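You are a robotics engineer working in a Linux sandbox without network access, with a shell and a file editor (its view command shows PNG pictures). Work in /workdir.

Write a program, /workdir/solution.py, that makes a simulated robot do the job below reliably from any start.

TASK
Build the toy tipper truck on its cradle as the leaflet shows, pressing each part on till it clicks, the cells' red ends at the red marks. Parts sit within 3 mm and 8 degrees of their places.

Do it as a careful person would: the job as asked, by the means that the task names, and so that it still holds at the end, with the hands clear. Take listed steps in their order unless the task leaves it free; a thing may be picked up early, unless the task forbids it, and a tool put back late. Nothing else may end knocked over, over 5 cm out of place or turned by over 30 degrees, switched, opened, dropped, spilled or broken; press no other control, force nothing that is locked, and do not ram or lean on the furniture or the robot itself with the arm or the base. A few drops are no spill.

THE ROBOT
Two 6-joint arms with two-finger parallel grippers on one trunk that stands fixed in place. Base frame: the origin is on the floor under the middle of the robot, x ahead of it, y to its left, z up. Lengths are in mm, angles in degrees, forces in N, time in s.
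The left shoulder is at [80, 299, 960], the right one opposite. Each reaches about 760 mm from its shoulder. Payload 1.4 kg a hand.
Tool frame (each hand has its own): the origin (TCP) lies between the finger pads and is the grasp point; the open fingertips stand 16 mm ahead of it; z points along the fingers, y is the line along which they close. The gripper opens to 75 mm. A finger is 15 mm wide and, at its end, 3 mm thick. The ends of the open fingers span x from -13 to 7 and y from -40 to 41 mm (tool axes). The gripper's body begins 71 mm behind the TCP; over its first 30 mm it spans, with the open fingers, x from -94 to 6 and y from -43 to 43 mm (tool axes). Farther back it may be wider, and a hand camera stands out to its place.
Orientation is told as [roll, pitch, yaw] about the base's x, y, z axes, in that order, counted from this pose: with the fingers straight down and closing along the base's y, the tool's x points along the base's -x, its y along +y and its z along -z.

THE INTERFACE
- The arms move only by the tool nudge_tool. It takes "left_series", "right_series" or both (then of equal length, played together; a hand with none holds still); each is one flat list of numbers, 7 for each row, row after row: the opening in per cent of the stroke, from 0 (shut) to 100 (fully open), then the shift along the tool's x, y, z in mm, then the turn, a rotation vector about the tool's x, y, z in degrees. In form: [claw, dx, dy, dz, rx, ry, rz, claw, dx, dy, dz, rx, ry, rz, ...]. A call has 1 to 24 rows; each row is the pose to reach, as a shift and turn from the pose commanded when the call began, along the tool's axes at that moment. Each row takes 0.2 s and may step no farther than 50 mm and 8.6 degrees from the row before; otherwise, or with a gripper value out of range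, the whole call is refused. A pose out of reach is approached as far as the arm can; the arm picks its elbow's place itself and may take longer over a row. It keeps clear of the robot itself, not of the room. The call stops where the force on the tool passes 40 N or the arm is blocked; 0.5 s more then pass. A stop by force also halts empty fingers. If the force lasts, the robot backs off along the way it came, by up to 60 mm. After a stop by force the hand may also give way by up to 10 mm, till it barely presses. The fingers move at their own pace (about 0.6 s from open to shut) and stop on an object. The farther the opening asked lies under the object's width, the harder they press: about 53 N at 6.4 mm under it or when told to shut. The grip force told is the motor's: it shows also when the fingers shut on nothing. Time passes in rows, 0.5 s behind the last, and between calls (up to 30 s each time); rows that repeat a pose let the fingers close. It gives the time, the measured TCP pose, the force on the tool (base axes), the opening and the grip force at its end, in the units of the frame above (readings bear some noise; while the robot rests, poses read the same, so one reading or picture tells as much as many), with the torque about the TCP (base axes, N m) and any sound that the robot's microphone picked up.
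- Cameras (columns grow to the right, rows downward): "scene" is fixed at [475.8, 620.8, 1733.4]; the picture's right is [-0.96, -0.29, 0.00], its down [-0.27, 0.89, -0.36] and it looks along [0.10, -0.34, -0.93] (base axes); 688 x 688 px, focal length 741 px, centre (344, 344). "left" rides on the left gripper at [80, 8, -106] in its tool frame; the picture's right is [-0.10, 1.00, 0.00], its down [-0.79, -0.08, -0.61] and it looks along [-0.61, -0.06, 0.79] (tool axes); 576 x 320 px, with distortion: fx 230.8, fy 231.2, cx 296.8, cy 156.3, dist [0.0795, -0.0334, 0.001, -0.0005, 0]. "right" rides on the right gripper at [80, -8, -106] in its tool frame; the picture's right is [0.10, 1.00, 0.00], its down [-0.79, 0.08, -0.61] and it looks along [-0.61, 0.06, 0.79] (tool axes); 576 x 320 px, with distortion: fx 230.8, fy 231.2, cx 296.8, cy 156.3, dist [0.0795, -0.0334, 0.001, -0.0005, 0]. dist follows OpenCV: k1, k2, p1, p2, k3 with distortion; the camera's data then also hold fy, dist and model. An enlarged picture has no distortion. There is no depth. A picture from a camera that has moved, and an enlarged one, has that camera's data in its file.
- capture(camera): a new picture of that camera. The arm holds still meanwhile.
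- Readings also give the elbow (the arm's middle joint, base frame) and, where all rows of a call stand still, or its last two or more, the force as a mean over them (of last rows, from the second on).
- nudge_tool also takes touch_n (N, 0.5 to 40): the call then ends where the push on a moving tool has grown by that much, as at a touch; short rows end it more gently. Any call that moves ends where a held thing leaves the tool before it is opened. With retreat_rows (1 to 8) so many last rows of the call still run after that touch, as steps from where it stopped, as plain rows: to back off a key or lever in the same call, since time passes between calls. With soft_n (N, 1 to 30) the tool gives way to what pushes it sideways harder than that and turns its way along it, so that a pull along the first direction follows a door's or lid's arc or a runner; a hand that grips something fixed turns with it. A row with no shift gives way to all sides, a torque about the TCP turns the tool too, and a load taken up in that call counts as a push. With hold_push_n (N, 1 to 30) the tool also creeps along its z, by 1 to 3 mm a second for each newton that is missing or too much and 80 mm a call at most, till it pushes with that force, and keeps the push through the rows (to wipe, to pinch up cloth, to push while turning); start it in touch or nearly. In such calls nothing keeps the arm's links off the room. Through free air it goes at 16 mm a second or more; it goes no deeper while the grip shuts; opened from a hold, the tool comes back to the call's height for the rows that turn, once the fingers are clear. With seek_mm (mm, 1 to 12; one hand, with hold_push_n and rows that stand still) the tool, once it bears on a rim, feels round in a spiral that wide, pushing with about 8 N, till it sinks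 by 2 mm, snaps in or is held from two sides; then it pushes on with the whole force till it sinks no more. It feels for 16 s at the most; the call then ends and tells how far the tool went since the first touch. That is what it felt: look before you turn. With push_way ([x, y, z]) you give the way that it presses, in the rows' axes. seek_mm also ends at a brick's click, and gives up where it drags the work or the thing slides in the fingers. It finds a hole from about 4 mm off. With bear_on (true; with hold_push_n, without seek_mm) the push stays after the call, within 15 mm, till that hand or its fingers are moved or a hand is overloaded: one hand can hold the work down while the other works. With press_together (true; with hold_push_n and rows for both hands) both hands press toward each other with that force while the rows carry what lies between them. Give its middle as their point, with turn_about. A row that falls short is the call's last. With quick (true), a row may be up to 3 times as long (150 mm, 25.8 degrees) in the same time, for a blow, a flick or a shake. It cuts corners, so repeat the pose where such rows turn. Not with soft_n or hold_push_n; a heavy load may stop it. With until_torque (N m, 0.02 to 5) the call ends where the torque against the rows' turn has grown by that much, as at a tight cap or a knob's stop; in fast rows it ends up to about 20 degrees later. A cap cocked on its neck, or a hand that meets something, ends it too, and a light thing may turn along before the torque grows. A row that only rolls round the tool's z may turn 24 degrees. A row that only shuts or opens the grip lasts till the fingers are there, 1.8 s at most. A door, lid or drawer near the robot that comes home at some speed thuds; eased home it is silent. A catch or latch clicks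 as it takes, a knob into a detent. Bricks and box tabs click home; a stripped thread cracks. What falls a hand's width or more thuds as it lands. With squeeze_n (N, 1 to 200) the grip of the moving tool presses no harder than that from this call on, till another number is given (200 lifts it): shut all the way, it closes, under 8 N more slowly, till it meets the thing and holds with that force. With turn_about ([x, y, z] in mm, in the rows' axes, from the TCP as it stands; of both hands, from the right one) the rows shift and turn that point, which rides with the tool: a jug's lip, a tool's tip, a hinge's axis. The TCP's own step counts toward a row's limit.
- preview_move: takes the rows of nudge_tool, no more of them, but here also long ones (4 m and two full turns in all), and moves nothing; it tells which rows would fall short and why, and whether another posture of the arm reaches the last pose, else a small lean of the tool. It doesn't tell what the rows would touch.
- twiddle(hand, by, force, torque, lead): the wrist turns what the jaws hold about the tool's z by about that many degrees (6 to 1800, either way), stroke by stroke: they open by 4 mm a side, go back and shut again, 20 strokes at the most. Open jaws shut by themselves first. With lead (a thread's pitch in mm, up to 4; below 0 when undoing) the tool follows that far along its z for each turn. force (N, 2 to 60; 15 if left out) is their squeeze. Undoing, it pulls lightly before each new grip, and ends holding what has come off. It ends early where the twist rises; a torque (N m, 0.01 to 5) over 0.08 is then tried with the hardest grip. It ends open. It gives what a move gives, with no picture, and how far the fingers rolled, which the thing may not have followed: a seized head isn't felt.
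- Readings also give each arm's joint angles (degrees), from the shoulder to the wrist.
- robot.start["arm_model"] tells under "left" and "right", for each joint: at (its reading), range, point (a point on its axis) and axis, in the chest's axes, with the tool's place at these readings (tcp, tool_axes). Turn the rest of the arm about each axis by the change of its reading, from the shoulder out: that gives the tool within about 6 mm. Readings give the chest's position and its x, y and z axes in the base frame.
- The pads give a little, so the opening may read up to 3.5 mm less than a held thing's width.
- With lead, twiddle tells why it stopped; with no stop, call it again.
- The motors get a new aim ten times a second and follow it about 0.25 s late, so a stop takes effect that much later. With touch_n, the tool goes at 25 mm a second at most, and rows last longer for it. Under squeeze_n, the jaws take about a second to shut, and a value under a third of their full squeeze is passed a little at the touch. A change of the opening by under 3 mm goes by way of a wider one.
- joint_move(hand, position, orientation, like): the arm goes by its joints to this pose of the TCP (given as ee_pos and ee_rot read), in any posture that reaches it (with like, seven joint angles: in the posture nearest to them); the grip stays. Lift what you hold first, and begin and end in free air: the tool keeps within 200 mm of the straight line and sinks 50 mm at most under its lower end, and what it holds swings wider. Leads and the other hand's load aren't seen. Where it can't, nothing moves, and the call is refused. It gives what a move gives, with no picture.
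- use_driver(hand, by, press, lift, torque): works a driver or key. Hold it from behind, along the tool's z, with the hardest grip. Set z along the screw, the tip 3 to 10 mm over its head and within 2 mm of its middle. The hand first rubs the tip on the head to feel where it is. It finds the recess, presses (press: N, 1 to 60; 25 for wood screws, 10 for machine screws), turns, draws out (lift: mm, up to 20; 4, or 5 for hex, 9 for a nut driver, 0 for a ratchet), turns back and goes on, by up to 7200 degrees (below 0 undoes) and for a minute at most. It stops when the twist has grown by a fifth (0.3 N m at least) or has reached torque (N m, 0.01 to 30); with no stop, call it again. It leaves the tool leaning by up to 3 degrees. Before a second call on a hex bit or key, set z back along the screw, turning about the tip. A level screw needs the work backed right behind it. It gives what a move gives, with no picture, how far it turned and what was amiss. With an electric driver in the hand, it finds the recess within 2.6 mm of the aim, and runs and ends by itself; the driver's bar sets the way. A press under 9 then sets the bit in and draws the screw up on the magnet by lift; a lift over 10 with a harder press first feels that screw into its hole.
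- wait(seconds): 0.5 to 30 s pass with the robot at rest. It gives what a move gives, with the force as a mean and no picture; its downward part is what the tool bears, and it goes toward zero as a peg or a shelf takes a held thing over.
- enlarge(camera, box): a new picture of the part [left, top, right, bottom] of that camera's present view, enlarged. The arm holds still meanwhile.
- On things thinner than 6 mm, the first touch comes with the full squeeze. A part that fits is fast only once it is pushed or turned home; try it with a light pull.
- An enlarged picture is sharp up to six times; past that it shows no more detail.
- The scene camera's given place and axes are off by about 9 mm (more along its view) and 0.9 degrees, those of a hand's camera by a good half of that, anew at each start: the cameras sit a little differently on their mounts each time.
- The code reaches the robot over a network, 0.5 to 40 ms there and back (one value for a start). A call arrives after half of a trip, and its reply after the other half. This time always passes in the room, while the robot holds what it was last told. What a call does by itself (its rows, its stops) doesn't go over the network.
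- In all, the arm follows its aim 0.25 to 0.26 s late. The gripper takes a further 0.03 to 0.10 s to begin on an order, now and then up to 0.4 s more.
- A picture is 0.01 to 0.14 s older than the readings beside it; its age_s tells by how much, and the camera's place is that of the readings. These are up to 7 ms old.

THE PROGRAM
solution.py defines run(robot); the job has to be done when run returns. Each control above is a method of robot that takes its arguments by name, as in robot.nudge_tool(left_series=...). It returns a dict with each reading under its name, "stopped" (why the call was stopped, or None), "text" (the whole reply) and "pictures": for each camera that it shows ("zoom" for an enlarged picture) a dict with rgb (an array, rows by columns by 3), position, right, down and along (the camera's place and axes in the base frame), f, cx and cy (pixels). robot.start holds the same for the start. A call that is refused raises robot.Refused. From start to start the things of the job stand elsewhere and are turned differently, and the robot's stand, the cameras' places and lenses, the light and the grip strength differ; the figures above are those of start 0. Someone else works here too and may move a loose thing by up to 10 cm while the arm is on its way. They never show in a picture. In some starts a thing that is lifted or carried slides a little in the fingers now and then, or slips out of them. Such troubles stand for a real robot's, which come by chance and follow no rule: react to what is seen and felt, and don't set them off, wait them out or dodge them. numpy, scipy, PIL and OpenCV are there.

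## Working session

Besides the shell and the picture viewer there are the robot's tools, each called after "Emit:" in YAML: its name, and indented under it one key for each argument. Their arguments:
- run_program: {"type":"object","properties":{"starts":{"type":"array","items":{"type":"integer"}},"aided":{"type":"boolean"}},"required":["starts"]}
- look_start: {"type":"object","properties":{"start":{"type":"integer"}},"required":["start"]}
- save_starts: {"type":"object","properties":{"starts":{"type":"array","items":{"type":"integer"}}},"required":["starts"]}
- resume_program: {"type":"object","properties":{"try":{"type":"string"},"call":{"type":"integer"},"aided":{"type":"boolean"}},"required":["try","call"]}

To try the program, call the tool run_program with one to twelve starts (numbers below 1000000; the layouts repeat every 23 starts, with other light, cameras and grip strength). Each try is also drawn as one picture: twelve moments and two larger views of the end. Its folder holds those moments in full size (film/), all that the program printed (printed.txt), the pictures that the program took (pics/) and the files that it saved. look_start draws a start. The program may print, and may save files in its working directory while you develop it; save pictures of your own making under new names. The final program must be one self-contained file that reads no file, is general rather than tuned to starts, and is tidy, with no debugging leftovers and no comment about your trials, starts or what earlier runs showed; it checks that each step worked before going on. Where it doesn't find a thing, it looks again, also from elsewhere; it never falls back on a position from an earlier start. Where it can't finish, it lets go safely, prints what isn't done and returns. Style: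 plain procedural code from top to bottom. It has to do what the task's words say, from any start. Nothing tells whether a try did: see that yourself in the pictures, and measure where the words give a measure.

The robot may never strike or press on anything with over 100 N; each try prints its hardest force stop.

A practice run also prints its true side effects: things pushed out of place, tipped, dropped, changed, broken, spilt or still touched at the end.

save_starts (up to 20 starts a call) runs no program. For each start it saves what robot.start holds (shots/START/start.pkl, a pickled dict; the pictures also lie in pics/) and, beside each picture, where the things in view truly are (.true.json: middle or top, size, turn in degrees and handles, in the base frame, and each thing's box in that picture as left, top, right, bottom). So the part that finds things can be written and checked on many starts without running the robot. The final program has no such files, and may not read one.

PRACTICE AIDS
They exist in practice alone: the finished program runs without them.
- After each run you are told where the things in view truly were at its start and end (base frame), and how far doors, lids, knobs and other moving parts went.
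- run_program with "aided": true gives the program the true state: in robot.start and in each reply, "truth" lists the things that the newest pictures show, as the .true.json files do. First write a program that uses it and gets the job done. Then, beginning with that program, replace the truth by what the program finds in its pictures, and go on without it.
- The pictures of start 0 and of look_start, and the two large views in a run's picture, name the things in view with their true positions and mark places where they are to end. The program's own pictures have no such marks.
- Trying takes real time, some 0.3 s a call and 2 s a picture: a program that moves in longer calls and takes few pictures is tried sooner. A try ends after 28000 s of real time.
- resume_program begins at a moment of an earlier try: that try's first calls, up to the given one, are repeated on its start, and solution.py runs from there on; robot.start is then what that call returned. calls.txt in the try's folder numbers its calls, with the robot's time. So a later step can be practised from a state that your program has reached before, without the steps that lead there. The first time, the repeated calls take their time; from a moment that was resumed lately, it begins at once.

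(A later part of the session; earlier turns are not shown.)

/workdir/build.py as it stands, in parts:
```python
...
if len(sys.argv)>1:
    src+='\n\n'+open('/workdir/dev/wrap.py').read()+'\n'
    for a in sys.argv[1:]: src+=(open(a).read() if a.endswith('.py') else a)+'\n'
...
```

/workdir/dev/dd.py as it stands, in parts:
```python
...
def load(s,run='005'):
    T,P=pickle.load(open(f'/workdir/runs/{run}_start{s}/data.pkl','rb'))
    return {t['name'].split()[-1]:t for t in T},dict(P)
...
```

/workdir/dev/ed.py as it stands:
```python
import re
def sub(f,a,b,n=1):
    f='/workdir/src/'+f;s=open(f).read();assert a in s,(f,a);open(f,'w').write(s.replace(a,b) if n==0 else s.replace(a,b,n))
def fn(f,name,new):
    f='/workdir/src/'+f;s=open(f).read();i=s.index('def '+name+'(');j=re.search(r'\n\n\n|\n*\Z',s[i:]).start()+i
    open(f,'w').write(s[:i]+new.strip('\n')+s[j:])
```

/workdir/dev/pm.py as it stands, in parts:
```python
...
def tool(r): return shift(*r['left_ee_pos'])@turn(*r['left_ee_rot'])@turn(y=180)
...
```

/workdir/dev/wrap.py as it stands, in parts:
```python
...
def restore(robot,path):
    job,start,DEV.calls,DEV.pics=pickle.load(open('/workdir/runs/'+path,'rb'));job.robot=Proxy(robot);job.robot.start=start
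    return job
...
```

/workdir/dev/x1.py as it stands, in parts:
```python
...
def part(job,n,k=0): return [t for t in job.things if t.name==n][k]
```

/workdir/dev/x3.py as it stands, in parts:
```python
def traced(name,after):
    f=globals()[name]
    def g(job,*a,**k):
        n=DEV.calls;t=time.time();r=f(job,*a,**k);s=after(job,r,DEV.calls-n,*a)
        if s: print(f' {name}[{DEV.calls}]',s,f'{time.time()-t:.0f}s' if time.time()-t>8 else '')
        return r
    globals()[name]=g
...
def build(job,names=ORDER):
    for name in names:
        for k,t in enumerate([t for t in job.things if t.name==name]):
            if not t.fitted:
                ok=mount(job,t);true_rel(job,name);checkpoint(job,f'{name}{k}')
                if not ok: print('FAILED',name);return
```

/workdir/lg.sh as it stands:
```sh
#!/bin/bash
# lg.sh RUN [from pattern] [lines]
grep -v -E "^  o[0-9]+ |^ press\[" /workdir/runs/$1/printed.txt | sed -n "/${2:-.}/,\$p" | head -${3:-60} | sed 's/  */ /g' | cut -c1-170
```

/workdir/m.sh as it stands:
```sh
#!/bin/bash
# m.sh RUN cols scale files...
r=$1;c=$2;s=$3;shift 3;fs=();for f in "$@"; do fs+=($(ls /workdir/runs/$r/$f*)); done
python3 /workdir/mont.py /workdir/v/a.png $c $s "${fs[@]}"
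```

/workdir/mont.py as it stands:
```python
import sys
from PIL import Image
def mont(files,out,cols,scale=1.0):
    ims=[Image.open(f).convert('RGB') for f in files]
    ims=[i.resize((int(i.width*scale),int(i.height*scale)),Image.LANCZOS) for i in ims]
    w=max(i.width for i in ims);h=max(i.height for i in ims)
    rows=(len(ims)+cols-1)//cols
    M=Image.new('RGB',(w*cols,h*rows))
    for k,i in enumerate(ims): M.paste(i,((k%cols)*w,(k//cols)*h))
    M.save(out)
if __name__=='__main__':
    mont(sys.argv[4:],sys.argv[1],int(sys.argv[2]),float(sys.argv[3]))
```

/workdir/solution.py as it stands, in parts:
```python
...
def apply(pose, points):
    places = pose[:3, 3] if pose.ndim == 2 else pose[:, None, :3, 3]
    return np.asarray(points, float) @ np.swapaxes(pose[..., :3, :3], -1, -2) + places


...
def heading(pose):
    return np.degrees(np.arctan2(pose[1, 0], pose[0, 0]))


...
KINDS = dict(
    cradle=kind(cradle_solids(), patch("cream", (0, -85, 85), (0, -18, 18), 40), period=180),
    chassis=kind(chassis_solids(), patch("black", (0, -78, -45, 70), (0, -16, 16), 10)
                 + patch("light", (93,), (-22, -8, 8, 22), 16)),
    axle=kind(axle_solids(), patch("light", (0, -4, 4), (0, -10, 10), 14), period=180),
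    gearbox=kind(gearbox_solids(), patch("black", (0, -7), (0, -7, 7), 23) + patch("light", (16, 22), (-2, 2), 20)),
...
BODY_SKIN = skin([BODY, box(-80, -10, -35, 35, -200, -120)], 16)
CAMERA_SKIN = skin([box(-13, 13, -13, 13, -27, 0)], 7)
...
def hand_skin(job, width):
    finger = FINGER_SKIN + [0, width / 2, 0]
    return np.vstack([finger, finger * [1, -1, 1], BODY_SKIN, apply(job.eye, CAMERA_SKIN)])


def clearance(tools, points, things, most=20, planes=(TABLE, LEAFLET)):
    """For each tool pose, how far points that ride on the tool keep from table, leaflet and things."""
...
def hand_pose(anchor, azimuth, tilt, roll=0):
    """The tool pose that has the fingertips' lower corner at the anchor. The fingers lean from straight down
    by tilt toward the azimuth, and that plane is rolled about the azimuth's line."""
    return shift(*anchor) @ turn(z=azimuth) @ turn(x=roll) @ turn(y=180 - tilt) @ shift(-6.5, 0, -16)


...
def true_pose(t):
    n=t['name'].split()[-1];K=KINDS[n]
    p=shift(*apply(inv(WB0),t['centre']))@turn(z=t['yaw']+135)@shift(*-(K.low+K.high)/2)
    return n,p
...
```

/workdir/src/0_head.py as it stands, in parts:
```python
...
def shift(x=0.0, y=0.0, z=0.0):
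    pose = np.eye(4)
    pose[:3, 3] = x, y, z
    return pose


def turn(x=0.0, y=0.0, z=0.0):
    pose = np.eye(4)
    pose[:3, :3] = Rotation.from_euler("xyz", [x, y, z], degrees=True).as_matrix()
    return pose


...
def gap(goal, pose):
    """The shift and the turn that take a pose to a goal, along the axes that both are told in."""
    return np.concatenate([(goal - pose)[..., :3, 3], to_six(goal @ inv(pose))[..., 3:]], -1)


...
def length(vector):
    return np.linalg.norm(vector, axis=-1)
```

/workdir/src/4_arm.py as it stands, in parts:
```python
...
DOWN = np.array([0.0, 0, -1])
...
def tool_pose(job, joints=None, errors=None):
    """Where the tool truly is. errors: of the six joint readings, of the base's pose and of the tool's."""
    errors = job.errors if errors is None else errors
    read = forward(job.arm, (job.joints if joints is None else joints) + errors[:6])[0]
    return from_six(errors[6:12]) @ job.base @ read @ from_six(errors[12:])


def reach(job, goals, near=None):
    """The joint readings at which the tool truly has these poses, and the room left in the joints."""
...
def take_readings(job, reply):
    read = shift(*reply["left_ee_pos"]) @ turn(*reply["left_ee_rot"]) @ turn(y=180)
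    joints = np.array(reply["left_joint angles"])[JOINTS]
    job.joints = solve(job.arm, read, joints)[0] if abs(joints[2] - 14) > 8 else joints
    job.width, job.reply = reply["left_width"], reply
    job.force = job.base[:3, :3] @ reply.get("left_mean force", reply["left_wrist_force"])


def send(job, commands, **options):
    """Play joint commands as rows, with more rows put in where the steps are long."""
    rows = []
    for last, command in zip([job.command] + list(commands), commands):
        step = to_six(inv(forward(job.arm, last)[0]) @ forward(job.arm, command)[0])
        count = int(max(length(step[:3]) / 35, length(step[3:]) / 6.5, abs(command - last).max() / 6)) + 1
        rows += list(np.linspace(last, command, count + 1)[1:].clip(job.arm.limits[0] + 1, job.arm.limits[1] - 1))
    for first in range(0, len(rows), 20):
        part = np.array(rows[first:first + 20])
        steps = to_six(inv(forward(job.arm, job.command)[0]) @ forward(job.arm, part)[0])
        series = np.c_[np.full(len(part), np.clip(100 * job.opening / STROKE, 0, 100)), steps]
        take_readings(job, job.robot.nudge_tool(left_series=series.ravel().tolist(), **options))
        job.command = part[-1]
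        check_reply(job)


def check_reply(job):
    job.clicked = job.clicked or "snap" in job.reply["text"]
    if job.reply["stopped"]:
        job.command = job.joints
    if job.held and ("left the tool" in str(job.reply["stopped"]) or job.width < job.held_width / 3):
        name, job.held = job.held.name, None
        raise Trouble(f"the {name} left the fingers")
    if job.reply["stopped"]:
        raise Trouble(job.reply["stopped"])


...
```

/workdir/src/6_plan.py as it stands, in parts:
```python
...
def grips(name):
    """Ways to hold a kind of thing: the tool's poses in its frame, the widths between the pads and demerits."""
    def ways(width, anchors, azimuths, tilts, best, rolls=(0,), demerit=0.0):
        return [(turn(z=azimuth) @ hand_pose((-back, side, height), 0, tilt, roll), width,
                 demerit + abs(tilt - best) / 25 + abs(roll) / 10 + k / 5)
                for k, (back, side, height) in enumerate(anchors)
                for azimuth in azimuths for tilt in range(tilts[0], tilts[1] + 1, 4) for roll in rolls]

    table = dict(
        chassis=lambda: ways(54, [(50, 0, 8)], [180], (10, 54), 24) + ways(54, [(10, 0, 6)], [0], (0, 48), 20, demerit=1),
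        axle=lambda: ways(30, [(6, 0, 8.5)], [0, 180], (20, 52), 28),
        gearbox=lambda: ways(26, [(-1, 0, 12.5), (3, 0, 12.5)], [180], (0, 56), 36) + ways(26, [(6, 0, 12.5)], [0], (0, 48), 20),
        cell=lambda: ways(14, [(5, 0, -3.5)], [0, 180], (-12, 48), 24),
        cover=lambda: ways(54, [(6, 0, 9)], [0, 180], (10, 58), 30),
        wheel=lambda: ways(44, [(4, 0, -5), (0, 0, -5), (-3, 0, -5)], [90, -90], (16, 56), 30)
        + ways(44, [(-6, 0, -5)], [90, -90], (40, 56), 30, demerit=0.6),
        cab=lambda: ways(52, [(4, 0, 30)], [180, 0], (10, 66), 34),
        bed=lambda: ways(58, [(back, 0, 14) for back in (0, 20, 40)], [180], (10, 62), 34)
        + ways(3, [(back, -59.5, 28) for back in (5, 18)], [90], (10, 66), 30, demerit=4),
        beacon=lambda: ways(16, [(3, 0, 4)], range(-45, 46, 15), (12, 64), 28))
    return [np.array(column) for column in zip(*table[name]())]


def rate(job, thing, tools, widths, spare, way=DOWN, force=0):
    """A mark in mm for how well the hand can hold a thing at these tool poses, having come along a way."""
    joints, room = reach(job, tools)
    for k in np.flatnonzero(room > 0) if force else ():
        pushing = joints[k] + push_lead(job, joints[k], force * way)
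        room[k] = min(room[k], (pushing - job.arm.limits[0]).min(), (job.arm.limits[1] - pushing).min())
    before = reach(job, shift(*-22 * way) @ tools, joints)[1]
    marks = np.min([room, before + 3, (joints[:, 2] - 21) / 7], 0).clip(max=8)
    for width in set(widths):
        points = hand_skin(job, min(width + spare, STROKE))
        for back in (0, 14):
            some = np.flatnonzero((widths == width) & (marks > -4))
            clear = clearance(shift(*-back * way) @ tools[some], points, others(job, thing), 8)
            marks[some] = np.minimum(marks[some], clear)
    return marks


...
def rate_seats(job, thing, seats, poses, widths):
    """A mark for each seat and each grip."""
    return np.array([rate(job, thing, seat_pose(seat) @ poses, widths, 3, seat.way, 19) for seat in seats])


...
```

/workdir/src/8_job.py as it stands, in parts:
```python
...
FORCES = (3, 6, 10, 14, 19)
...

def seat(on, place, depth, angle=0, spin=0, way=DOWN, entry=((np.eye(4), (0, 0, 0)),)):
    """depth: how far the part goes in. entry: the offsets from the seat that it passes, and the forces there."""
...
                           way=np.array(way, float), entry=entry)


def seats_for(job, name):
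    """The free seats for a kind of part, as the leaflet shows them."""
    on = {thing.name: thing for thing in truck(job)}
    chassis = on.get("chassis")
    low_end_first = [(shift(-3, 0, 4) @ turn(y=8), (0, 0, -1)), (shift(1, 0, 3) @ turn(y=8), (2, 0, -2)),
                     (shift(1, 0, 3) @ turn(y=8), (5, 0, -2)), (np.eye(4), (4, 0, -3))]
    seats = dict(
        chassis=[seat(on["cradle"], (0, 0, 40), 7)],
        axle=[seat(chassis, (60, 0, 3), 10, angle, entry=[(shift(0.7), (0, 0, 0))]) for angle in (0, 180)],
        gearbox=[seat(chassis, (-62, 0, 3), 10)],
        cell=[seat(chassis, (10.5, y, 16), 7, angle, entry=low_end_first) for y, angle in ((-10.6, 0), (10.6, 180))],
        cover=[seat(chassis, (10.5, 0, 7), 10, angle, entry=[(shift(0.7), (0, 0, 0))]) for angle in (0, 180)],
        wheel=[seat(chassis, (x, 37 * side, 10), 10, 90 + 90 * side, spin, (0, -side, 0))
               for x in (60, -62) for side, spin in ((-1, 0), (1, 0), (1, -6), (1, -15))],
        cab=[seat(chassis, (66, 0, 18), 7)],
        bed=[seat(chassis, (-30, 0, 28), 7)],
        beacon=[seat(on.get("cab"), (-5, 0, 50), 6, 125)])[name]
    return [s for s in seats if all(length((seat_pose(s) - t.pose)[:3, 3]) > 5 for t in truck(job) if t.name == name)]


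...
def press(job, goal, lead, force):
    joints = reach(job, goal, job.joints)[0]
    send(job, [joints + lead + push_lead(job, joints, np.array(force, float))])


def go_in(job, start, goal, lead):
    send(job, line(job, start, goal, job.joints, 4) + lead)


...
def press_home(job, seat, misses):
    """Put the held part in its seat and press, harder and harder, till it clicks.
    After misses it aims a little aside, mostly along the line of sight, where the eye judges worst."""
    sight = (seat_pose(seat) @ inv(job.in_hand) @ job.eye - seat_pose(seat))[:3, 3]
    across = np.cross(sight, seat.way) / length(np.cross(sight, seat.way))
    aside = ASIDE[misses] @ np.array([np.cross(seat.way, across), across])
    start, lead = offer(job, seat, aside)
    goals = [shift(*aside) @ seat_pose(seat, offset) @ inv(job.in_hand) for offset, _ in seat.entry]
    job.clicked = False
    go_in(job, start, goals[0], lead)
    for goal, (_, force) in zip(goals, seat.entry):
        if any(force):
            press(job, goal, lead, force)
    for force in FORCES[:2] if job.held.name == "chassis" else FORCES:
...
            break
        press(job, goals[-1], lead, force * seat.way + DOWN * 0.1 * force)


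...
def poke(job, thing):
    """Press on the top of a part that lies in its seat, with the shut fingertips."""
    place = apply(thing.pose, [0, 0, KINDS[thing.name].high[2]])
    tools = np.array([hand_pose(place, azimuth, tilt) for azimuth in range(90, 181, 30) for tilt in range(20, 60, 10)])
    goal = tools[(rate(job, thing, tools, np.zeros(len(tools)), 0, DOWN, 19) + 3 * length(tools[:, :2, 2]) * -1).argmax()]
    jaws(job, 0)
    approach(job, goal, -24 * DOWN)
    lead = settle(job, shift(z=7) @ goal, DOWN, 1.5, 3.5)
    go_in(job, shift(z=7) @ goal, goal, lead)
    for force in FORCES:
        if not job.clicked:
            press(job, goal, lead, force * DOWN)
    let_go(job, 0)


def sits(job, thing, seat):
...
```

```bash
cd /workdir; sed 's/  */ /g' runs/023_start0/printed.txt | cut -c1-140 | grep -v -E "locate share|locate_truck" | head -60; ./m.sh 023_start0 2 1.3 o225 o227 o229 o212
```

```text
 choose_grip[431] wheel at [187.2 19. 27.5] h 0: N [-0. -4. -5.] az 90 tilt 16 final False 
 pick[436] False width 60.4 12s
 choose_grip[436] wheel at [189.5 17.8 30.1] h -180: N [ 0. -3. -5.] az -90 tilt 24 final True 
 pick[447] True width 42.5 in hand [-1.5 0. -1.2 -0. 0.6 -0. ] 25s
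 o178 locate_hand share 0.27 n 774 d [-0.2 0.8 2.8 0.2 0.1 0.3] 1.1s
 o182 locate_hand share 0.52 n 972 d [-0.2 -0.1 -0.1 -0. -0.1 0.1] 0.7s
 o186 locate_hand share 0.51 n 943 d [-2.1 -0.7 0.7 0. 0. 0.2] 0.8s
 o190 locate_hand share 0.51 n 900 d [ 0.1 -0.1 0.1 -0. -0. -0. ] 0.7s
 offer[462] 15 calls aside [0. 0. 0.] miss [ 0.7 0.3 0.9 -0.2 0.1 -0.1] q [ 21.1 65. 45.1 45.1 85.5 -22.9] 63s
 press[464] F [ 0. -3. -0.3] off [-0.7 5.8 3.8 1.5 0.3 -0.2] read [-1. 6.1 -0.1] 
 press[465] F [ 0. -6. -0.6] off [-0.5 3.6 3.4 1.1 -0. -0.3] read [-1.8 8.9 -1.1] 
 press[466] F [ 0. -10. -1.] off [-0.8 2.1 2.7 0.9 -0.1 -0.3] read [-1.2 11.7 0.5] 
 press[467] F [ 0. -14. -1.4] off [-1.2 0.7 2.7 0.7 0. -0.2] read [-0.1 15.6 0.4] 
 [468] stopped in row 2 (left hand): the arm was blocked; the commanded pose is now the measured one
wheel: stopped in row 2 (left hand): the arm was blocked; the commanded pose is now the measured one
 o192 locate_hand share 0.43 n 577 d [ 2. 0.2 -1.4 -0.2 -0.1 -0.2] 0.9s
 o196 locate_hand share 0.51 n 672 d [ 0. 0. 0. -0. 0. 0.] 0.6s
 o200 locate_hand share 0.49 n 817 d [-1.9 -0.7 0.7 0. 0.1 0.1] 0.6s
 o204 locate_hand share 0.51 n 952 d [-0.1 -0.1 0.2 0. -0. 0. ] 0.7s
 offer[485] 15 calls aside [0. 0. 0.] miss [ 0.6 0.6 0.6 0.1 -0.2 0. ] q [ 21.2 65.1 45. 45.4 85.9 -23.2] 51s
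 [487] heard: snap
 press[487] F [ 0. -3. -0.3] off [ 0.2 -2.1 -0.3 -0.3 -0. -0.3] read [ 0.1 2.3 -0.4] 
 press_home[487] clicked True read [ 0.1 2.3 -0.4] 58s
 TRUE chassis [-1.1 -0.8 40. 0. ] 0 [('wheel', '[-62. -36.7 11. 0. ]', 90), ('wheel', '[ 60.3 -37.4 10. 0. ]', 90), ('wheel', '[60.3 37.5 10
== CK wheel2 call 491 clock 783.7 real 361
 choose_grip[491] wheel at [267.1 18.3 27.5] h 0: N [-0. -4. -5.] az 90 tilt 16 final False 
 pick[496] False width 60.5 
 choose_grip[496] wheel at [271. 17. 28.5] h 179: N [ 0. -3. -5.] az -90 tilt 32 final True 
 pick[507] True width 42.3 in hand [-1.1 0.1 -0.7 0. 0.2 0. ] 21s
 o211 locate_hand share 0.32 n 777 d [ 0.8 0.4 -0.2 -0. -0. -0.1] 1.1s
 o215 locate_hand share 0.36 n 893 d [ 0.3 -1.1 -3.2 -0.3 -0.2 -0.1] 0.8s
 o219 locate_hand share 0.36 n 906 d [-1. 0.3 3.6 0.2 0.1 0.1] 0.9s
 o223 locate_hand share 0.36 n 973 d [-0.4 0. -0. 0.1 -0. 0. ] 0.7s
 o227 locate_hand share 0.34 n 929 d [-0.1 -0.2 0.2 -0. -0. 0. ] 1.4s
 offer[530] 23 calls aside [0. 0. 0.] miss [-0.7 0.5 0.7 0.2 -0.1 0.1] q [ 11.3 72.9 33.1 40. 83.8 -35.2] 92s
 press[532] F [ 0. -3. -0.3] off [-0.1 0.7 7. 0.2 0.1 -0. ] read [-1.4 4.7 0.4] 
 press[533] F [ 0. -6. -0.6] off [-0.9 -1.5 6.4 -0.1 -0.1 0.6] read [1.4 4.2 1.9] 
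 press[534] F [ 0. -10. -1.] off [-1.3 -4.9 5.8 -0.6 -0.4 1.2] read [1.4 8.3 3.9] 
 press[535] F [ 0. -14. -1.4] off [-2.3 -7.6 6.7 -0.8 -0.8 1.9] read [-0.1 12.8 3.6] 
 [536] stopped in row 2 (left hand): the arm was blocked (hand on something outside); the commanded pose is now the measured one
wheel: stopped in row 2 (left hand): the arm was blocked (hand on something outside); the commanded pose is now the measured one
 o229 locate_hand share 0.17 n 772 d [ 2.5 2.2 -0.9 0. 0.1 -0.3] 1.4s
wheel: the truck doesn't show as it should
 o230 locate_hand share 0.17 n 771 d [ 1.9 1.1 -1.3 -0.1 0. -0.1] 1.2s
wheel: the truck doesn't show as it should
 o231 locate_hand share 0.19 n 774 d [ 2.1 0.8 -1.2 -0.1 -0.1 0.1] 1.1s
wheel: the truck doesn't show as it should
 o232 locate_hand share 0.20 n 784 d [ 1.3 0.9 -1. 0. -0.1 0.1] 1.1s
wheel: the truck doesn't show as it should
 TRUE chassis [-1.1 -0.8 40. 0. ] 0 [('wheel', '[-61.3 -21.9 40. -5. ]', 65), ('wheel', '[ 61. -36.7 10. 0. ]', 90), ('wheel', '[60.3 37.5 1
== CK wheel3 call 558 clock 900.7 real 556
FAILED wheel
```

View /workdir/v/a.png

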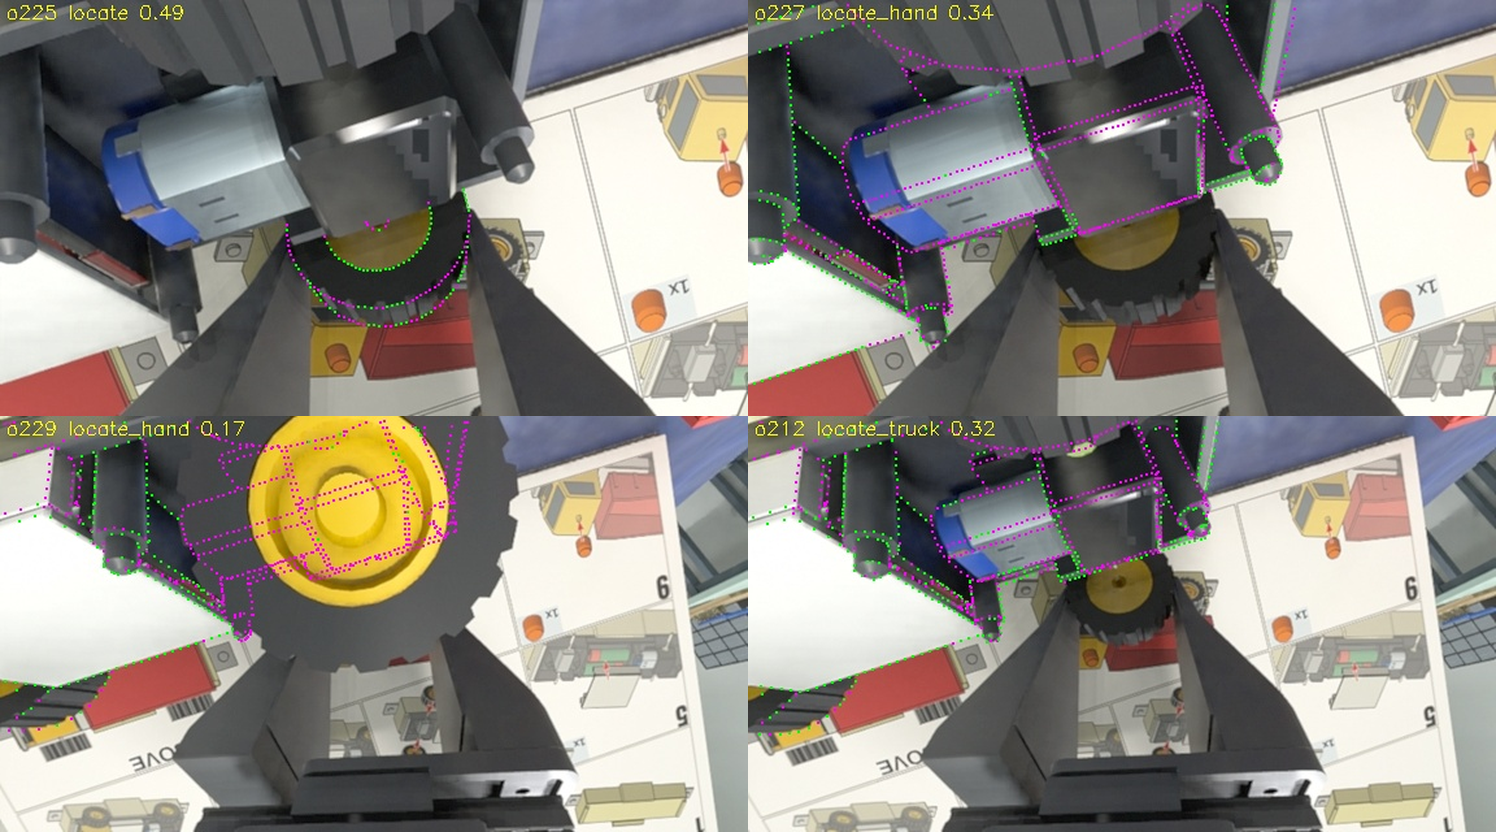

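```bash
cd /workdir && ls runs/023_start0/film; sed -n '/^52[89]/,/^545/p' runs/023_start0/calls.txt | cut -c1-60 | tr '\n' ';'; tail -30 runs/023_start0/calls.txt | cut -c1-40 | tr '\n' ';'
```

```text
00_547s.png
01_576s.png
02_608s.png
03_642s.png
04_676s.png
05_681s.png
06_760s.png
07_784s.png
08_826s.png
09_869s.png
10_902s.png
11_902s.png
528 858.8 s nudge_tool;529 861.0 s nudge_tool;530 861.0 s enlarge;531 867.8 s nudge_tool;532 868.6 s nudge_tool;533 869.3 s nudge_tool;534 870.0 s nudge_tool;535 870.8 s nudge_tool;536 872.2 s nudge_tool;537 873.4 s nudge_tool;538 874.1 s joint_move;539 875.9 s nudge_tool;540 877.7 s nudge_tool;541 878.4 s joint_move;542 878.5 s enlarge;543 882.2 s nudge_tool;544 882.9 s joint_move;545 885.1 s nudge_tool;529 861.0 s nudge_tool;530 861.0 s enlarge;531 867.8 s nudge_tool;532 868.6 s nudge_tool;533 869.3 s nudge_tool;534 870.0 s nudge_tool;535 870.8 s nudge_tool;536 872.2 s nudge_tool;537 873.4 s nudge_tool;538 874.1 s joint_move;539 875.9 s nudge_tool;540 877.7 s nudge_tool;541 878.4 s joint_move;542 878.5 s enlarge;543 882.2 s nudge_tool;544 882.9 s joint_move;545 885.1 s nudge_tool;546 885.8 s joint_move;547 885.8 s enlarge;548 889.6 s nudge_tool;549 890.3 s joint_move;550 892.7 s nudge_tool;551 893.5 s joint_move;552 893.5 s enlarge;553 897.2 s nudge_tool;554 897.9 s joint_move;555 900.0 s nudge_tool;556 900.7 s joint_move;557 900.8 s enlarge;558 902.4 s capture;
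```

View /workdir/runs/023_start0/film.png

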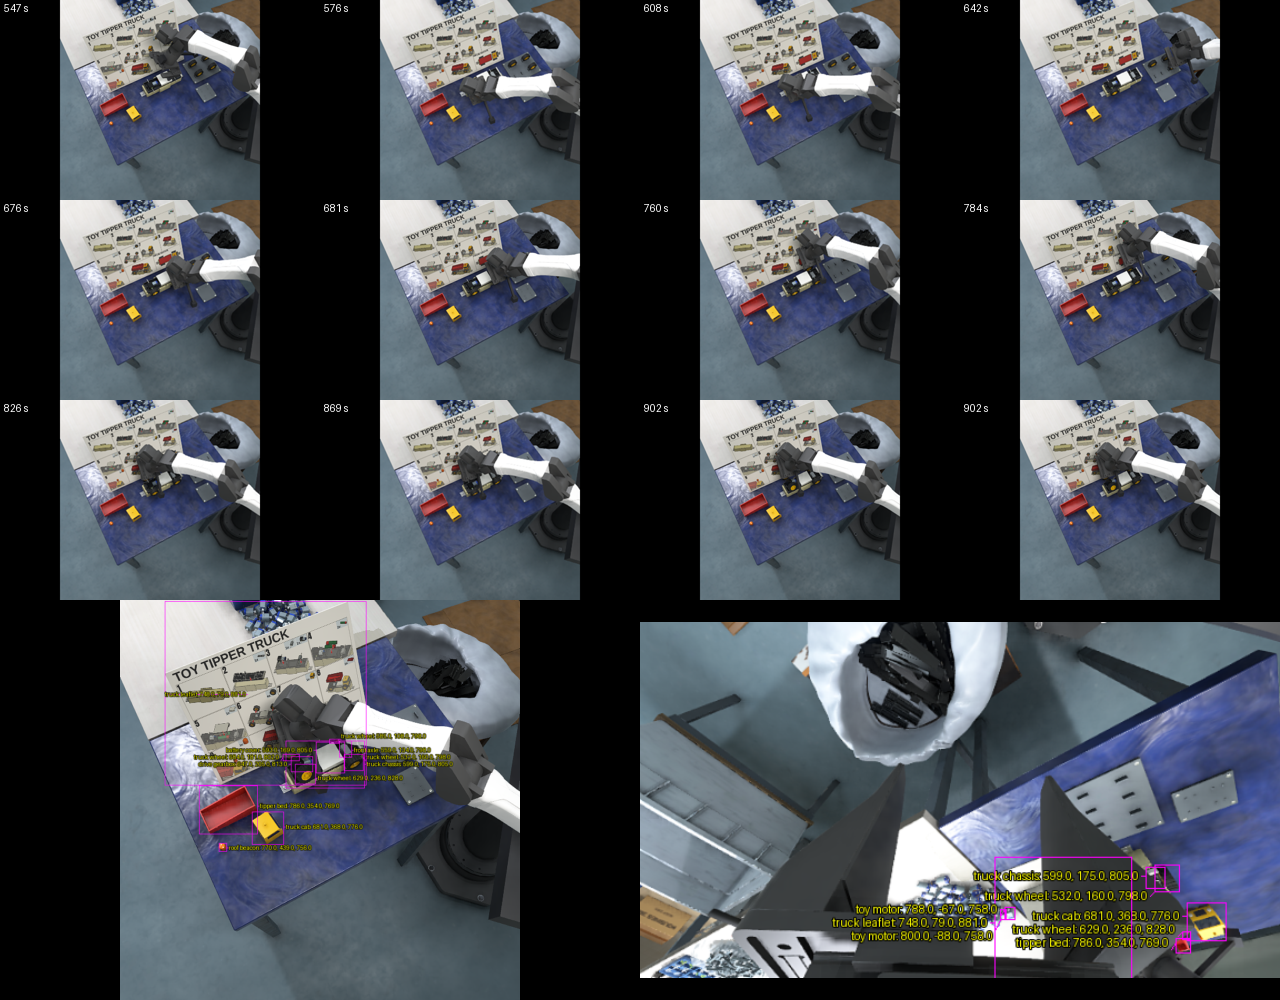

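```bash
cd /workdir && python3 - <<'E'
import sys;sys.path.insert(0,'/workdir/dev')
from ed import *
sub('6_plan.py','''    before = reach(job, shift(*-22 * way) @ tools, joints)[1]
    marks = np.min([room, before + 3, (joints[:, 2] - 21) / 7], 0).clip(max=8)
''','''    before, room_before = reach(job, shift(*-18 * way) @ tools, joints)
    elbow = np.minimum(joints, before)[:, 2]  # a nearly straight arm moves coarsely
    marks = np.min([room, room_before + 3, (elbow - 21) / 8], 0).clip(max=8)
''')
sub('6_plan.py','''        + ways(44, [(-6, 0, -5)], [90, -90], (40, 56), 30, demerit=0.6),''','''        + ways(44, [(-5.5, 0, -5), (-8, 0, -5)], [90, -90], (40, 56), 40, demerit=0.6),''')
sub('4_arm.py','def send(job, commands, **options):\n    """Play joint commands as rows, with more rows put in where the steps are long."""','def send(job, commands, touching=False, **options):\n    """Play joint commands as rows, with more rows put in where the steps are long."""')
sub('4_arm.py','''        job.command = part[-1]
        check_reply(job)''','''        job.command = part[-1]
        check_reply(job, touching)''')
sub('4_arm.py','def check_reply(job):\n','def check_reply(job, touching=False):\n    """Note a click. A lost part is trouble, and so is a stop, unless the hand was meant to touch something."""\n')
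sub('4_arm.py','''    if job.reply["stopped"]:
        raise''','''    if job.reply["stopped"] and not touching:
        raise''')
sub('8_job.py','np.array(force, float))])','np.array(force, float))], touching=True)')
sub('8_job.py','job.joints, 4) + lead)','job.joints, 4) + lead, touching=True)')
sub('8_job.py','''def seat(on, place, depth, angle=0, spin=0, way=DOWN, entry=((np.eye(4), (0, 0, 0)),)):
    """depth: how far the part goes in. entry: the offsets from the seat that it passes, and the forces there."""
    return SimpleNamespace(on=on, place=place, depth=depth, turned=turn(y=spin, z=angle),
                           way=np.array(way, float), entry=entry)''','''def seat(on, place, depth, angle=0, spin=0, way=DOWN, tight=0, most=19, entry=((np.eye(4), (0, 0, 0)),)):
    """depth: how far the part goes in along its way; tight: how much of that it goes only when pressed;
    most: the greatest force; entry: the offsets from the seat that the part passes, and the forces there."""
    return SimpleNamespace(on=on, place=place, depth=depth, turned=turn(y=spin, z=angle), way=np.array(way, float),
                           tight=tight, most=most, entry=entry)''')
sub('8_job.py','(0, 0, 40), 7)','(0, 0, 40), 7, most=6)')
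sub('8_job.py','spin, (0, -side, 0))','spin, (0, -side, 0), tight=8, most=14)')
sub('6_plan.py','seat.way, 19)','seat.way, seat.most)')
sub('8_job.py','''    go_in(job, start, goals[0], lead)
''','''    go_in(job, start, shift(*-seat.tight * seat.way) @ goals[0], lead)
''')
sub('8_job.py','''    for force in FORCES[:2] if job.held.name == "chassis" else FORCES:
        if job.clicked or (force > 6 and gap(goals[-1], tool_pose(job))[:3] @ seat.way > seat.depth + 1):
            break
        press(job, goals[-1], lead, force * seat.way + DOWN * 0.1 * force)''','''    for force in FORCES:
        miss = gap(goals[-1], tool_pose(job))[:3]
        astray = seat.tight and length(np.cross(miss, seat.way)) > 2.2 + 0.15 * force
        if job.clicked or force > seat.most or astray or (force > 6 and miss @ seat.way > seat.depth + 1):
            break
        press(job, shift(*-seat.way * max(miss @ seat.way - 1.5, 0)) @ goals[-1], lead, force * (seat.way + 0.1 * DOWN))''')
sub('8_job.py','(1, 0), (1, -6), (1, -15))','(1, 0), (1, -7), (1, -14))')
E
cat > dev/r.py <<'E'
def run(robot):
    global TRIES
    TRIES=8
    job=restore(robot,'022_start0/ck_wheel1.pkl');take_readings(job,robot.start)
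    build(job)
E
cat >> dev/x3.py <<'E'
traced('go_in',lambda job,r,n,s,g,l:f'off {-gap(g,tool_pose(job))} lead {l}')
E
python3 build.py dev/x1.py dev/x3.py dev/r.py; OMP_NUM_THREADS=1 timeout 500 python3 /tmp/p3.py 0 2>&1 | sed 's/  */ /g' | cut -c1-170 | tail -32
```

```text
 choose_grip[0] chassis at [ -25.8 -100.6 0. ] h 0: N [50. -0. 8.] az 180 tilt 26 final True 
 here 8.0 seat [3.9] q [ 21.6 58.6 54.4 53.7 114.5 65.2] 0s
 choose_grip[0] axle at [ 70.6 -181.2 0. ] h 84: N [-6. 0. 8.5] az -0 tilt 28 final True 
 here 8.0 seat [-99. 1.2] q [ 24. 55.8 59.3 51.7 116.8 67.3] 0s
 choose_grip[0] gearbox at [ -45.1 -182.9 0. ] h 95: N [-6. 0. 12.5] az -0 tilt 16 final False 
 here 8.0 stage merit 6.7
 choose_grip[0] gearbox at [ 70.6 -181.2 0. ] h 24: N [-1. 0. 12.5] az 180 tilt 44 final True 
 here 8.0 seat [3.5] q [ 16. 62.7 50.8 38.9 128. 53.2] 3s
 choose_grip[0] cell at [ 171.7 -162.1 12.5] h 0: N [ 5. -0. -3.5] az 180 tilt 24 final True 
 here 3.5 seat [ 2.1 -99. ] q [ 17. 61. 48.5 56.3 111.8 60.7] 1s
 choose_grip[0] cell at [ 171. -123.2 12.5] h 0: N [ 5. -0. -3.5] az 180 tilt -8 final True 
 here 3.2 seat [1.8] q [ 21.4 67.3 38.8 68.2 97.6 -113. ] 0s
 choose_grip[0] cover at [-169.8 -171.3 0. ] h 2: N [ 6. -0. 9.] az 180 tilt 30 final True 
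 here 5.9 seat [ 3.4 -99. ] q [ 19.6 60. 50.7 52.9 117.6 62.1] 0s
 choose_grip[0] wheel at [187.2 -41.8 27.5] h 0: N [-0. -4. -5.] az 90 tilt 32 final True 
 here 8.0 seat [ 1.6 -99. -99. -99. 3.2 -99. -99. -99. ] q [ 1.8 55.5 63.5 34.3 69.1 -37.5] 2s
 choose_grip[0] wheel at [267.1 -42.5 27.5] h 0: N [-0. -4. -5.] az 90 tilt 36 final True 
 here 8.0 seat [ 3.4 -99. -99. -99. -99. -99. -99. ] q [ 12.4 36.4 100.9 8.9 71.9 -26.3] 2s
 choose_grip[0] wheel at [187.2 19. 27.5] h 180: N [ 0. -3. -5.] az -90 tilt 24 final True 
 here 7.6 seat [ 2.1 3.5 2.8 -99. -99. -99. ] q [ 21.7 57.1 59.3 36.4 87.1 -23.1] 2s
 choose_grip[0] wheel at [267.1 18.3 27.5] h 180: N [ 0. -5.5 -5. ] az -90 tilt 40 final True 
 here 8.0 seat [0.7 2.3 0.6] q [ 7.6 62.1 55.1 23.8 71.8 -32.6] 1s
 choose_grip[0] cab at [-192.1 -79.3 0. ] h 7: N [ 4. -0. 30.] az 180 tilt 50 final True 
 here 3.8 seat [6.2] q [ 31.7 48. 72.4 41.5 138.9 70.5] 0s
 choose_grip[0] bed at [-256.8 4.8 0. ] h 0: N [ 59.5 -18. 28. ] az 90 tilt 62 final False 
 here 1.2 stage merit 6.5
 choose_grip[0] bed at [ -45.1 -182.9 0. ] h 36: N [ 0. 0. 14.] az 180 tilt 42 final True 
 here 8.0 seat [3.7] q [ 18.6 57.7 53.2 44.7 127.5 57.1] 2s
 choose_grip[0] beacon at [-305.6 -66.6 0. ] h 146: N [-3. 0. 4.] az -0 tilt 56 final False 
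 here -1.4 stage merit 2.0
 choose_grip[0] beacon at [ -45.1 -182.9 0. ] h -156: N [-2.1 2.1 4. ] az -45 tilt 28 final True 
 here 4.0 seat [4.1] q [ 15.9 44. 67.8 43.5 73.2 -34.7] 4s
```

Emit:
resume_program:
  try: "022_start0"
  call: 431
  aided: true

```text
start 0: the program ran to its end; ended at 882 s after 126 calls; force stops 0; side effects: none; picture: runs/024_start0/film.png
truly, at the start (base frame, mm): truck chassis middle [546.0, 263.0, 765.0], turned -135.0 degrees; drive gearbox middle [512.0, 330.0, 759.0], turned -40.0 degrees; front axle middle [423.0, 254.0, 755.0], turned -51.0 degrees; truck wheel middle [439.0, 73.0, 776.0], turned -135.0 degrees; truck wheel middle [382.0, 17.0, 776.0], turned -135.0 degrees; truck wheel middle [482.0, 30.0, 776.0], turned -135.0 degrees; truck wheel middle [425.0, -26.0, 776.0], turned -135.0 degrees; pen cell middle [365.0, 169.0, 761.0], turned -135.0 degrees; pen cell middle [393.0, 142.0, 761.0], turned -135.0 degrees; battery cover middle [600.0, 417.0, 758.0], turned -133.0 degrees; truck cab middle [681.0, 368.0, 776.0], turned -128.0 degrees; roof beacon middle [770.0, 439.0, 756.0], turned -136.0 degrees; tipper bed middle [786.0, 354.0, 769.0], turned -135.0 degrees
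truly, at the end (base frame, mm): truck chassis middle [598.0, 175.0, 805.0], turned -135.0 degrees; drive gearbox middle [636.0, 213.0, 804.0], turned -134.0 degrees; front axle middle [558.0, 134.0, 798.0], turned 45.0 degrees; truck wheel middle [618.0, 247.0, 799.0], turned -134.0 degrees; truck wheel middle [532.0, 161.0, 798.0], turned -135.0 degrees; truck wheel middle [584.0, 108.0, 798.0], turned -135.0 degrees; truck wheel middle [671.0, 195.0, 799.0], turned -134.0 degrees; battery cover middle [593.0, 169.0, 805.0], turned -135.0 degrees; truck cab middle [554.0, 131.0, 834.0], turned -135.0 degrees; roof beacon middle [770.0, 439.0, 756.0], turned -136.0 degrees; tipper bed middle [786.0, 354.0, 769.0], turned -135.0 degrees; truck leaflet middle [748.0, 79.0, 881.0], turned -136.0 degrees
8 -0.5 -1.2 -0.4  0.7] read [ 1.6 -1.   0.1] 
  [503] heard: snap
 press[503] F [ 0.  -6.  -0.6] off [-2.5 -4.  -0.3 -0.5  0.3  0.6] read [0.4 4.5 0.2] 
 press_home[503] clicked True read [0.4 4.5 0.2] 69s
  TRUE chassis [-0.4 -0.2 40.   1. ] 0 [('wheel', '[-62.  -37.7  11.   -0. ]', 90), ('wheel', '[ 59.7 -38.4  10.   -1. ]', 90), ('wheel', '[60.3 35.8 10.  -1. ]', 90), ('wheel', '[-62.1  37.3  11.   -0. ]', 90)]
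== CK wheel3 call 507 clock 809.2 real 229
 choose_grip[507] cab at [-192.1  -79.3    0. ] h 7: N [ 4. -0. 30.] az 180 tilt 50 final True 
  o211 locate share 0.71 n 376 d [ 1.4 -0.3 -0.5 -0.5  0.  -0.4] 0.9s
  o212 locate share 0.75 n 368 d [ 0.5  1.3 -0.3  0.  -0.3 -0.3] 0.8s
  o213 locate share 0.71 n 436 d [-0.7 -0.1 -0.2 -0.3  0.1 -0.1] 0.6s
  o214 locate share 0.72 n 434 d [-0.9 -0.1 -0.2 -0.2  0.1 -0.3] 0.8s
 pick[519] True width 50.9 in hand [ 0.8  0.   0.4 -0.1  0.5  0.2] 23s
  o215 locate_hand share 0.36 n 1077 d [ 1.2  0.3 -0.4 -0.  -0.2 -0.1] 0.9s
  o216 locate_truck share 0.37 n 1073 d [ 0.1 -0.2 -0.   0.  -0.   0.2] 0.6s
  o217 locate share 0.70 n 393 d [-0.1  0.  -0.  -0.1 -0.1 -0. ] 0.5s
  o218 locate share 0.70 n 393 d [-0.1  0.1 -0.1 -0.1 -0.1 -0.2] 0.6s
  o219 locate_hand share 0.36 n 720 d [ 0.2 -0.   0.2 -0.   0.   0. ] 0.5s
  o220 locate_truck share 0.38 n 729 d [ 0.1 -0.3 -0.   0.  -0.   0.3] 0.5s
  o221 locate share 0.71 n 369 d [ 0.  -0.  -0.   0.1  0.  -0.1] 0.6s
  o222 locate share 0.71 n 369 d [-0.   0.  -0.   0.1  0.  -0.2] 0.8s
  o223 locate_hand share 0.35 n 639 d [ 0.8 -0.6 -0.7 -0.3 -0.1 -0.2] 0.8s
  o224 locate_truck share 0.37 n 635 d [-0.   0.3  0.  -0.   0.  -0.3] 0.5s
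 offer[529] 10 calls aside [0. 0. 0.] miss [ 0.5 -0.8  0.6 -0.4 -0.  -0.4] q [ 31.1  49.6  67.4  47.3 139.1  70.5] 37s
 go_in[530] off [ 0.   0.5  1.2 -0.  -0.   0.4] lead [ 0.1  0.8 -0.   0.   0.5  0.4] 
  [531] heard: snap
 press[531] F [ 0.   0.  -3.3] off [ 0.4  0.5 -0.4 -0.1 -0.   0.1] read [0.8 0.1 5.7] 
 press_home[531] clicked True read [0.8 0.1 5.7] 44s
  TRUE chassis [-0.4 -1.6 40.   0. ] 0 [('cab', '[65.6  0.  18.1  0. ]', 0)]
== CK cab0 call 535 clock 854.6 real 302
bed: the hand can't get at the bed
bed: the hand can't get at the bed
bed: the hand can't get at the bed
bed: the hand can't get at the bed
bed: the hand can't get at the bed
bed: the hand can't get at the bed
bed: the hand can't get at the bed
bed: the hand can't get at the bed
  TRUE chassis [-0.4 -1.6 40.   0. ] 0 []
== CK bed0 call 557 clock 881.6 real 333
FAILED bed
```

```bash
cd /workdir; ./lg.sh 024_start0 . 90
```

```text
 choose_grip[431] wheel at [187.2 19. 27.5] h 0: N [-0. -4. -5.] az 90 tilt 16 final False 
 pick[436] False width 60.4 11s
 choose_grip[436] wheel at [188.9 17.8 30.3] h -180: N [ 0. -3. -5.] az -90 tilt 24 final True 
 pick[447] True width 42.5 in hand [-0.2 0. -0.6 -0.1 0.6 -0.1] 23s
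 offer[461] 14 calls aside [0. 0. 0.] miss [ 0. 1.2 1.3 -0. 0.1 -0. ] q [ 21.5 64.3 46.5 44. 86.3 -23.2] 60s
 go_in[462] off [-1.5 1.3 1.7 0.5 0.2 0.2] lead [-0.2 -1.2 0.4 -0.5 -0.2 -0.3] 
 [464] heard: snap
 press_home[464] clicked True read [0.5 2.1 0.8] 71s
 TRUE chassis [-0.4 -1.6 40. 0. ] 0 [('wheel', '[-62. -36.7 11. 0. ]', 90), ('wheel', '[ 59.6 -36.7 10. 0. ]', 90), ('wheel', '[60.3 37.5 10. 0. ]', 90)]
== CK wheel2 call 468 clock 743.6 real 118
 choose_grip[468] wheel at [267.1 18.3 27.5] h 0: N [-0. -4. -5.] az 90 tilt 16 final False 
 pick[473] False width 59.4 9s
 choose_grip[473] wheel at [271.4 15.8 28.3] h 179: N [ 0. -5.5 -5. ] az -90 tilt 40 final True 
 pick[484] True width 42.4 in hand [-1.1 0. -0.7 -0. 0. -0.1] 23s
 offer[500] 16 calls aside [0. 0. 0.] miss [-1. -0.1 0.9 0.3 0.3 0.1] q [ 8.3 71.2 37.8 35.1 72.5 -32.1] 60s
 go_in[501] off [-0.1 0.6 0.6 -0.2 -0.2 -0. ] lead [-0.2 -1. 0. -0.1 -0.3 -0.3] 
 [503] heard: snap
 press_home[503] clicked True read [0.4 4.5 0.2] 69s
 TRUE chassis [-0.4 -0.2 40. 1. ] 0 [('wheel', '[-62. -37.7 11. -0. ]', 90), ('wheel', '[ 59.7 -38.4 10. -1. ]', 90), ('wheel', '[60.3 35.8 10. -1. ]', 90), ('wheel', '[-
== CK wheel3 call 507 clock 809.2 real 229
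 choose_grip[507] cab at [-192.1 -79.3 0. ] h 7: N [ 4. -0. 30.] az 180 tilt 50 final True 
 pick[519] True width 50.9 in hand [ 0.8 0. 0.4 -0.1 0.5 0.2] 23s
 offer[529] 10 calls aside [0. 0. 0.] miss [ 0.5 -0.8 0.6 -0.4 -0. -0.4] q [ 31.1 49.6 67.4 47.3 139.1 70.5] 37s
 go_in[530] off [ 0. 0.5 1.2 -0. -0. 0.4] lead [ 0.1 0.8 -0. 0. 0.5 0.4] 
 [531] heard: snap
 press_home[531] clicked True read [0.8 0.1 5.7] 44s
 TRUE chassis [-0.4 -1.6 40. 0. ] 0 [('cab', '[65.6 0. 18.1 0. ]', 0)]
== CK cab0 call 535 clock 854.6 real 302
bed: the hand can't get at the bed
bed: the hand can't get at the bed
bed: the hand can't get at the bed
bed: the hand can't get at the bed
bed: the hand can't get at the bed
bed: the hand can't get at the bed
bed: the hand can't get at the bed
bed: the hand can't get at the bed
 TRUE chassis [-0.4 -1.6 40. 0. ] 0 []
== CK bed0 call 557 clock 881.6 real 333
FAILED bed
```

```bash
cd /workdir && cat > /tmp/p5.py <<'E'
import os;os.environ['OMP_NUM_THREADS']='1'
exec(open('/workdir/solution.py').read())
job,start,_,_=pickle.load(open('/workdir/runs/024_start0/ck_cab0.pkl','rb'))
print(job.errors.round(1),apply(job.base,job.arm.points),apply(job.base,job.arm.tool[:3,3]))
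t=part(job,'bed');print(t.pose[:3,3])
S=apply(job.base,job.arm.points[0])
# farthest anchor radius for tilt, off-radial azimuth, height
for h in (4,28):
  for off in (0,20,40,50):
    row=[]
    for tilt in (30,40,50,56,62,68,74,80):
        R=np.arange(600,860,4.);az=139
        T=np.array([hand_pose((S[0]+r*np.cos(np.radians(az)),S[1]+r*np.sin(np.radians(az)),h),az+off,tilt) for r in R])
        q,room=reach(job,T);ok=np.flatnonzero((room>0)&(q[:,2]>25))
        cl=clearance(T[:1],hand_skin(job,20),[],50)[0]
        low=min((T[0]@np.r_[p,1])[2] for p in np.vstack([BODY_SKIN,apply(job.eye,CAMERA_SKIN)]))
        row.append(f'{tilt}:{R[ok].max() if len(ok) else 0:.0f}({low:.0f})')
    print('h',h,'off',off,*row)
import json
for s in range(12):
    T=json.load(open(f'/workdir/shots/{s}/pics/000_scene.true.json'))['things']
    P={true_pose(x)[0]:true_pose(x)[1] for x in T if x['name'].split()[-1] in KINDS}
    print(s,*[f"{n} {P[n][:2,3]} r {length(P[n][:2,3]-S[:2]):.0f}" for n in ('bed','beacon')],'wall r',length(apply(P['bed'],[59.5,-20,0])[:2]-S[:2]).round(),'h',round(heading(P['bed'])))
E
python3 /tmp/p5.py
```

```text
[-0.1  0.8  0.5 -1.9 -0.7 -0.9 -0.4 -3.5  8.5  0.1  0.5 -0.2 -0.9  0.4 -1.3 -0.1  0.2  0. ] [[ 294.9 -470.4  171.2]
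 [ 281.6 -455.4  212.1]
 [ 289.1 -463.9  475.9]
 [ 123.7 -278.3  519.2]
 [  97.5 -249.   445.1]
 [ 123.7 -278.6  409.9]] [ 154.4 -310.3  279. ]
[-256.8    4.8    0. ]
h 4 off 0 30:612(58) 40:656(36) 50:692(13) 56:712(-3) 62:728(-19) 68:740(-36) 74:752(-52) 80:756(-67)
h 4 off 20 30:608(58) 40:648(36) 50:684(13) 56:700(-3) 62:716(-19) 68:728(-36) 74:740(-52) 80:744(-67)
h 4 off 40 30:0(58) 40:624(36) 50:652(13) 56:668(-3) 62:684(-19) 68:692(-36) 74:704(-52) 80:708(-67)
h 4 off 50 30:0(58) 40:608(36) 50:632(13) 56:644(-3) 62:656(-19) 68:668(-36) 74:676(-52) 80:680(-67)
h 28 off 0 30:612(82) 40:652(60) 50:692(37) 56:712(21) 62:732(5) 68:744(-12) 74:756(-28) 80:764(-43)
h 28 off 20 30:604(82) 40:644(60) 50:684(37) 56:700(21) 62:720(5) 68:732(-12) 74:744(-28) 80:748(-43)
h 28 off 40 30:0(82) 40:624(60) 50:652(37) 56:668(21) 62:684(5) 68:696(-12) 74:704(-28) 80:712(-43)
h 28 off 50 30:0(82) 40:604(60) 50:628(37) 56:644(21) 62:656(5) 68:668(-12) 74:680(-28) 80:684(-43)
0 bed [-256.8    4.8] r 728 beacon [-305.6  -66.6] r 724 wall r 670.0 h 0
1 bed [-212.3    5.5] r 695 beacon [-285.1  -60.2] r 710 wall r 640.0 h 2
2 bed [-232.8   21.8] r 722 beacon [-248.3 -128.1] r 642 wall r 665.0 h 0
3 bed [-235.6    7.6] r 714 beacon [-241.3  -75.8] r 666 wall r 656.0 h -2
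4 bed [-196.    16.1] r 691 beacon [-193.9  -72.3] r 630 wall r 631.0 h -10
5 bed [-198.8   26. ] r 700 beacon [-283.7  -75.8] r 700 wall r 645.0 h 1
6 bed [-252.6    9.1] r 728 beacon [-300.7  -97. ] r 703 wall r 669.0 h -4
7 bed [-196.     7.6] r 685 beacon [-293.6  -97. ] r 697 wall r 630.0 h 1
8 bed [-247.6    6.9] r 723 beacon [-256.8  -85.7] r 673 wall r 664.0 h -2
9 bed [-246.2   25.3] r 734 beacon [-292.9 -113.3] r 688 wall r 685.0 h 13
10 bed [-209.4   14. ] r 699 beacon [-271.   -77.2] r 689 wall r 640.0 h -6
11 bed [-212.3   16.8] r 703 beacon [-297.8  -75.8] r 712 wall r 649.0 h 3
```

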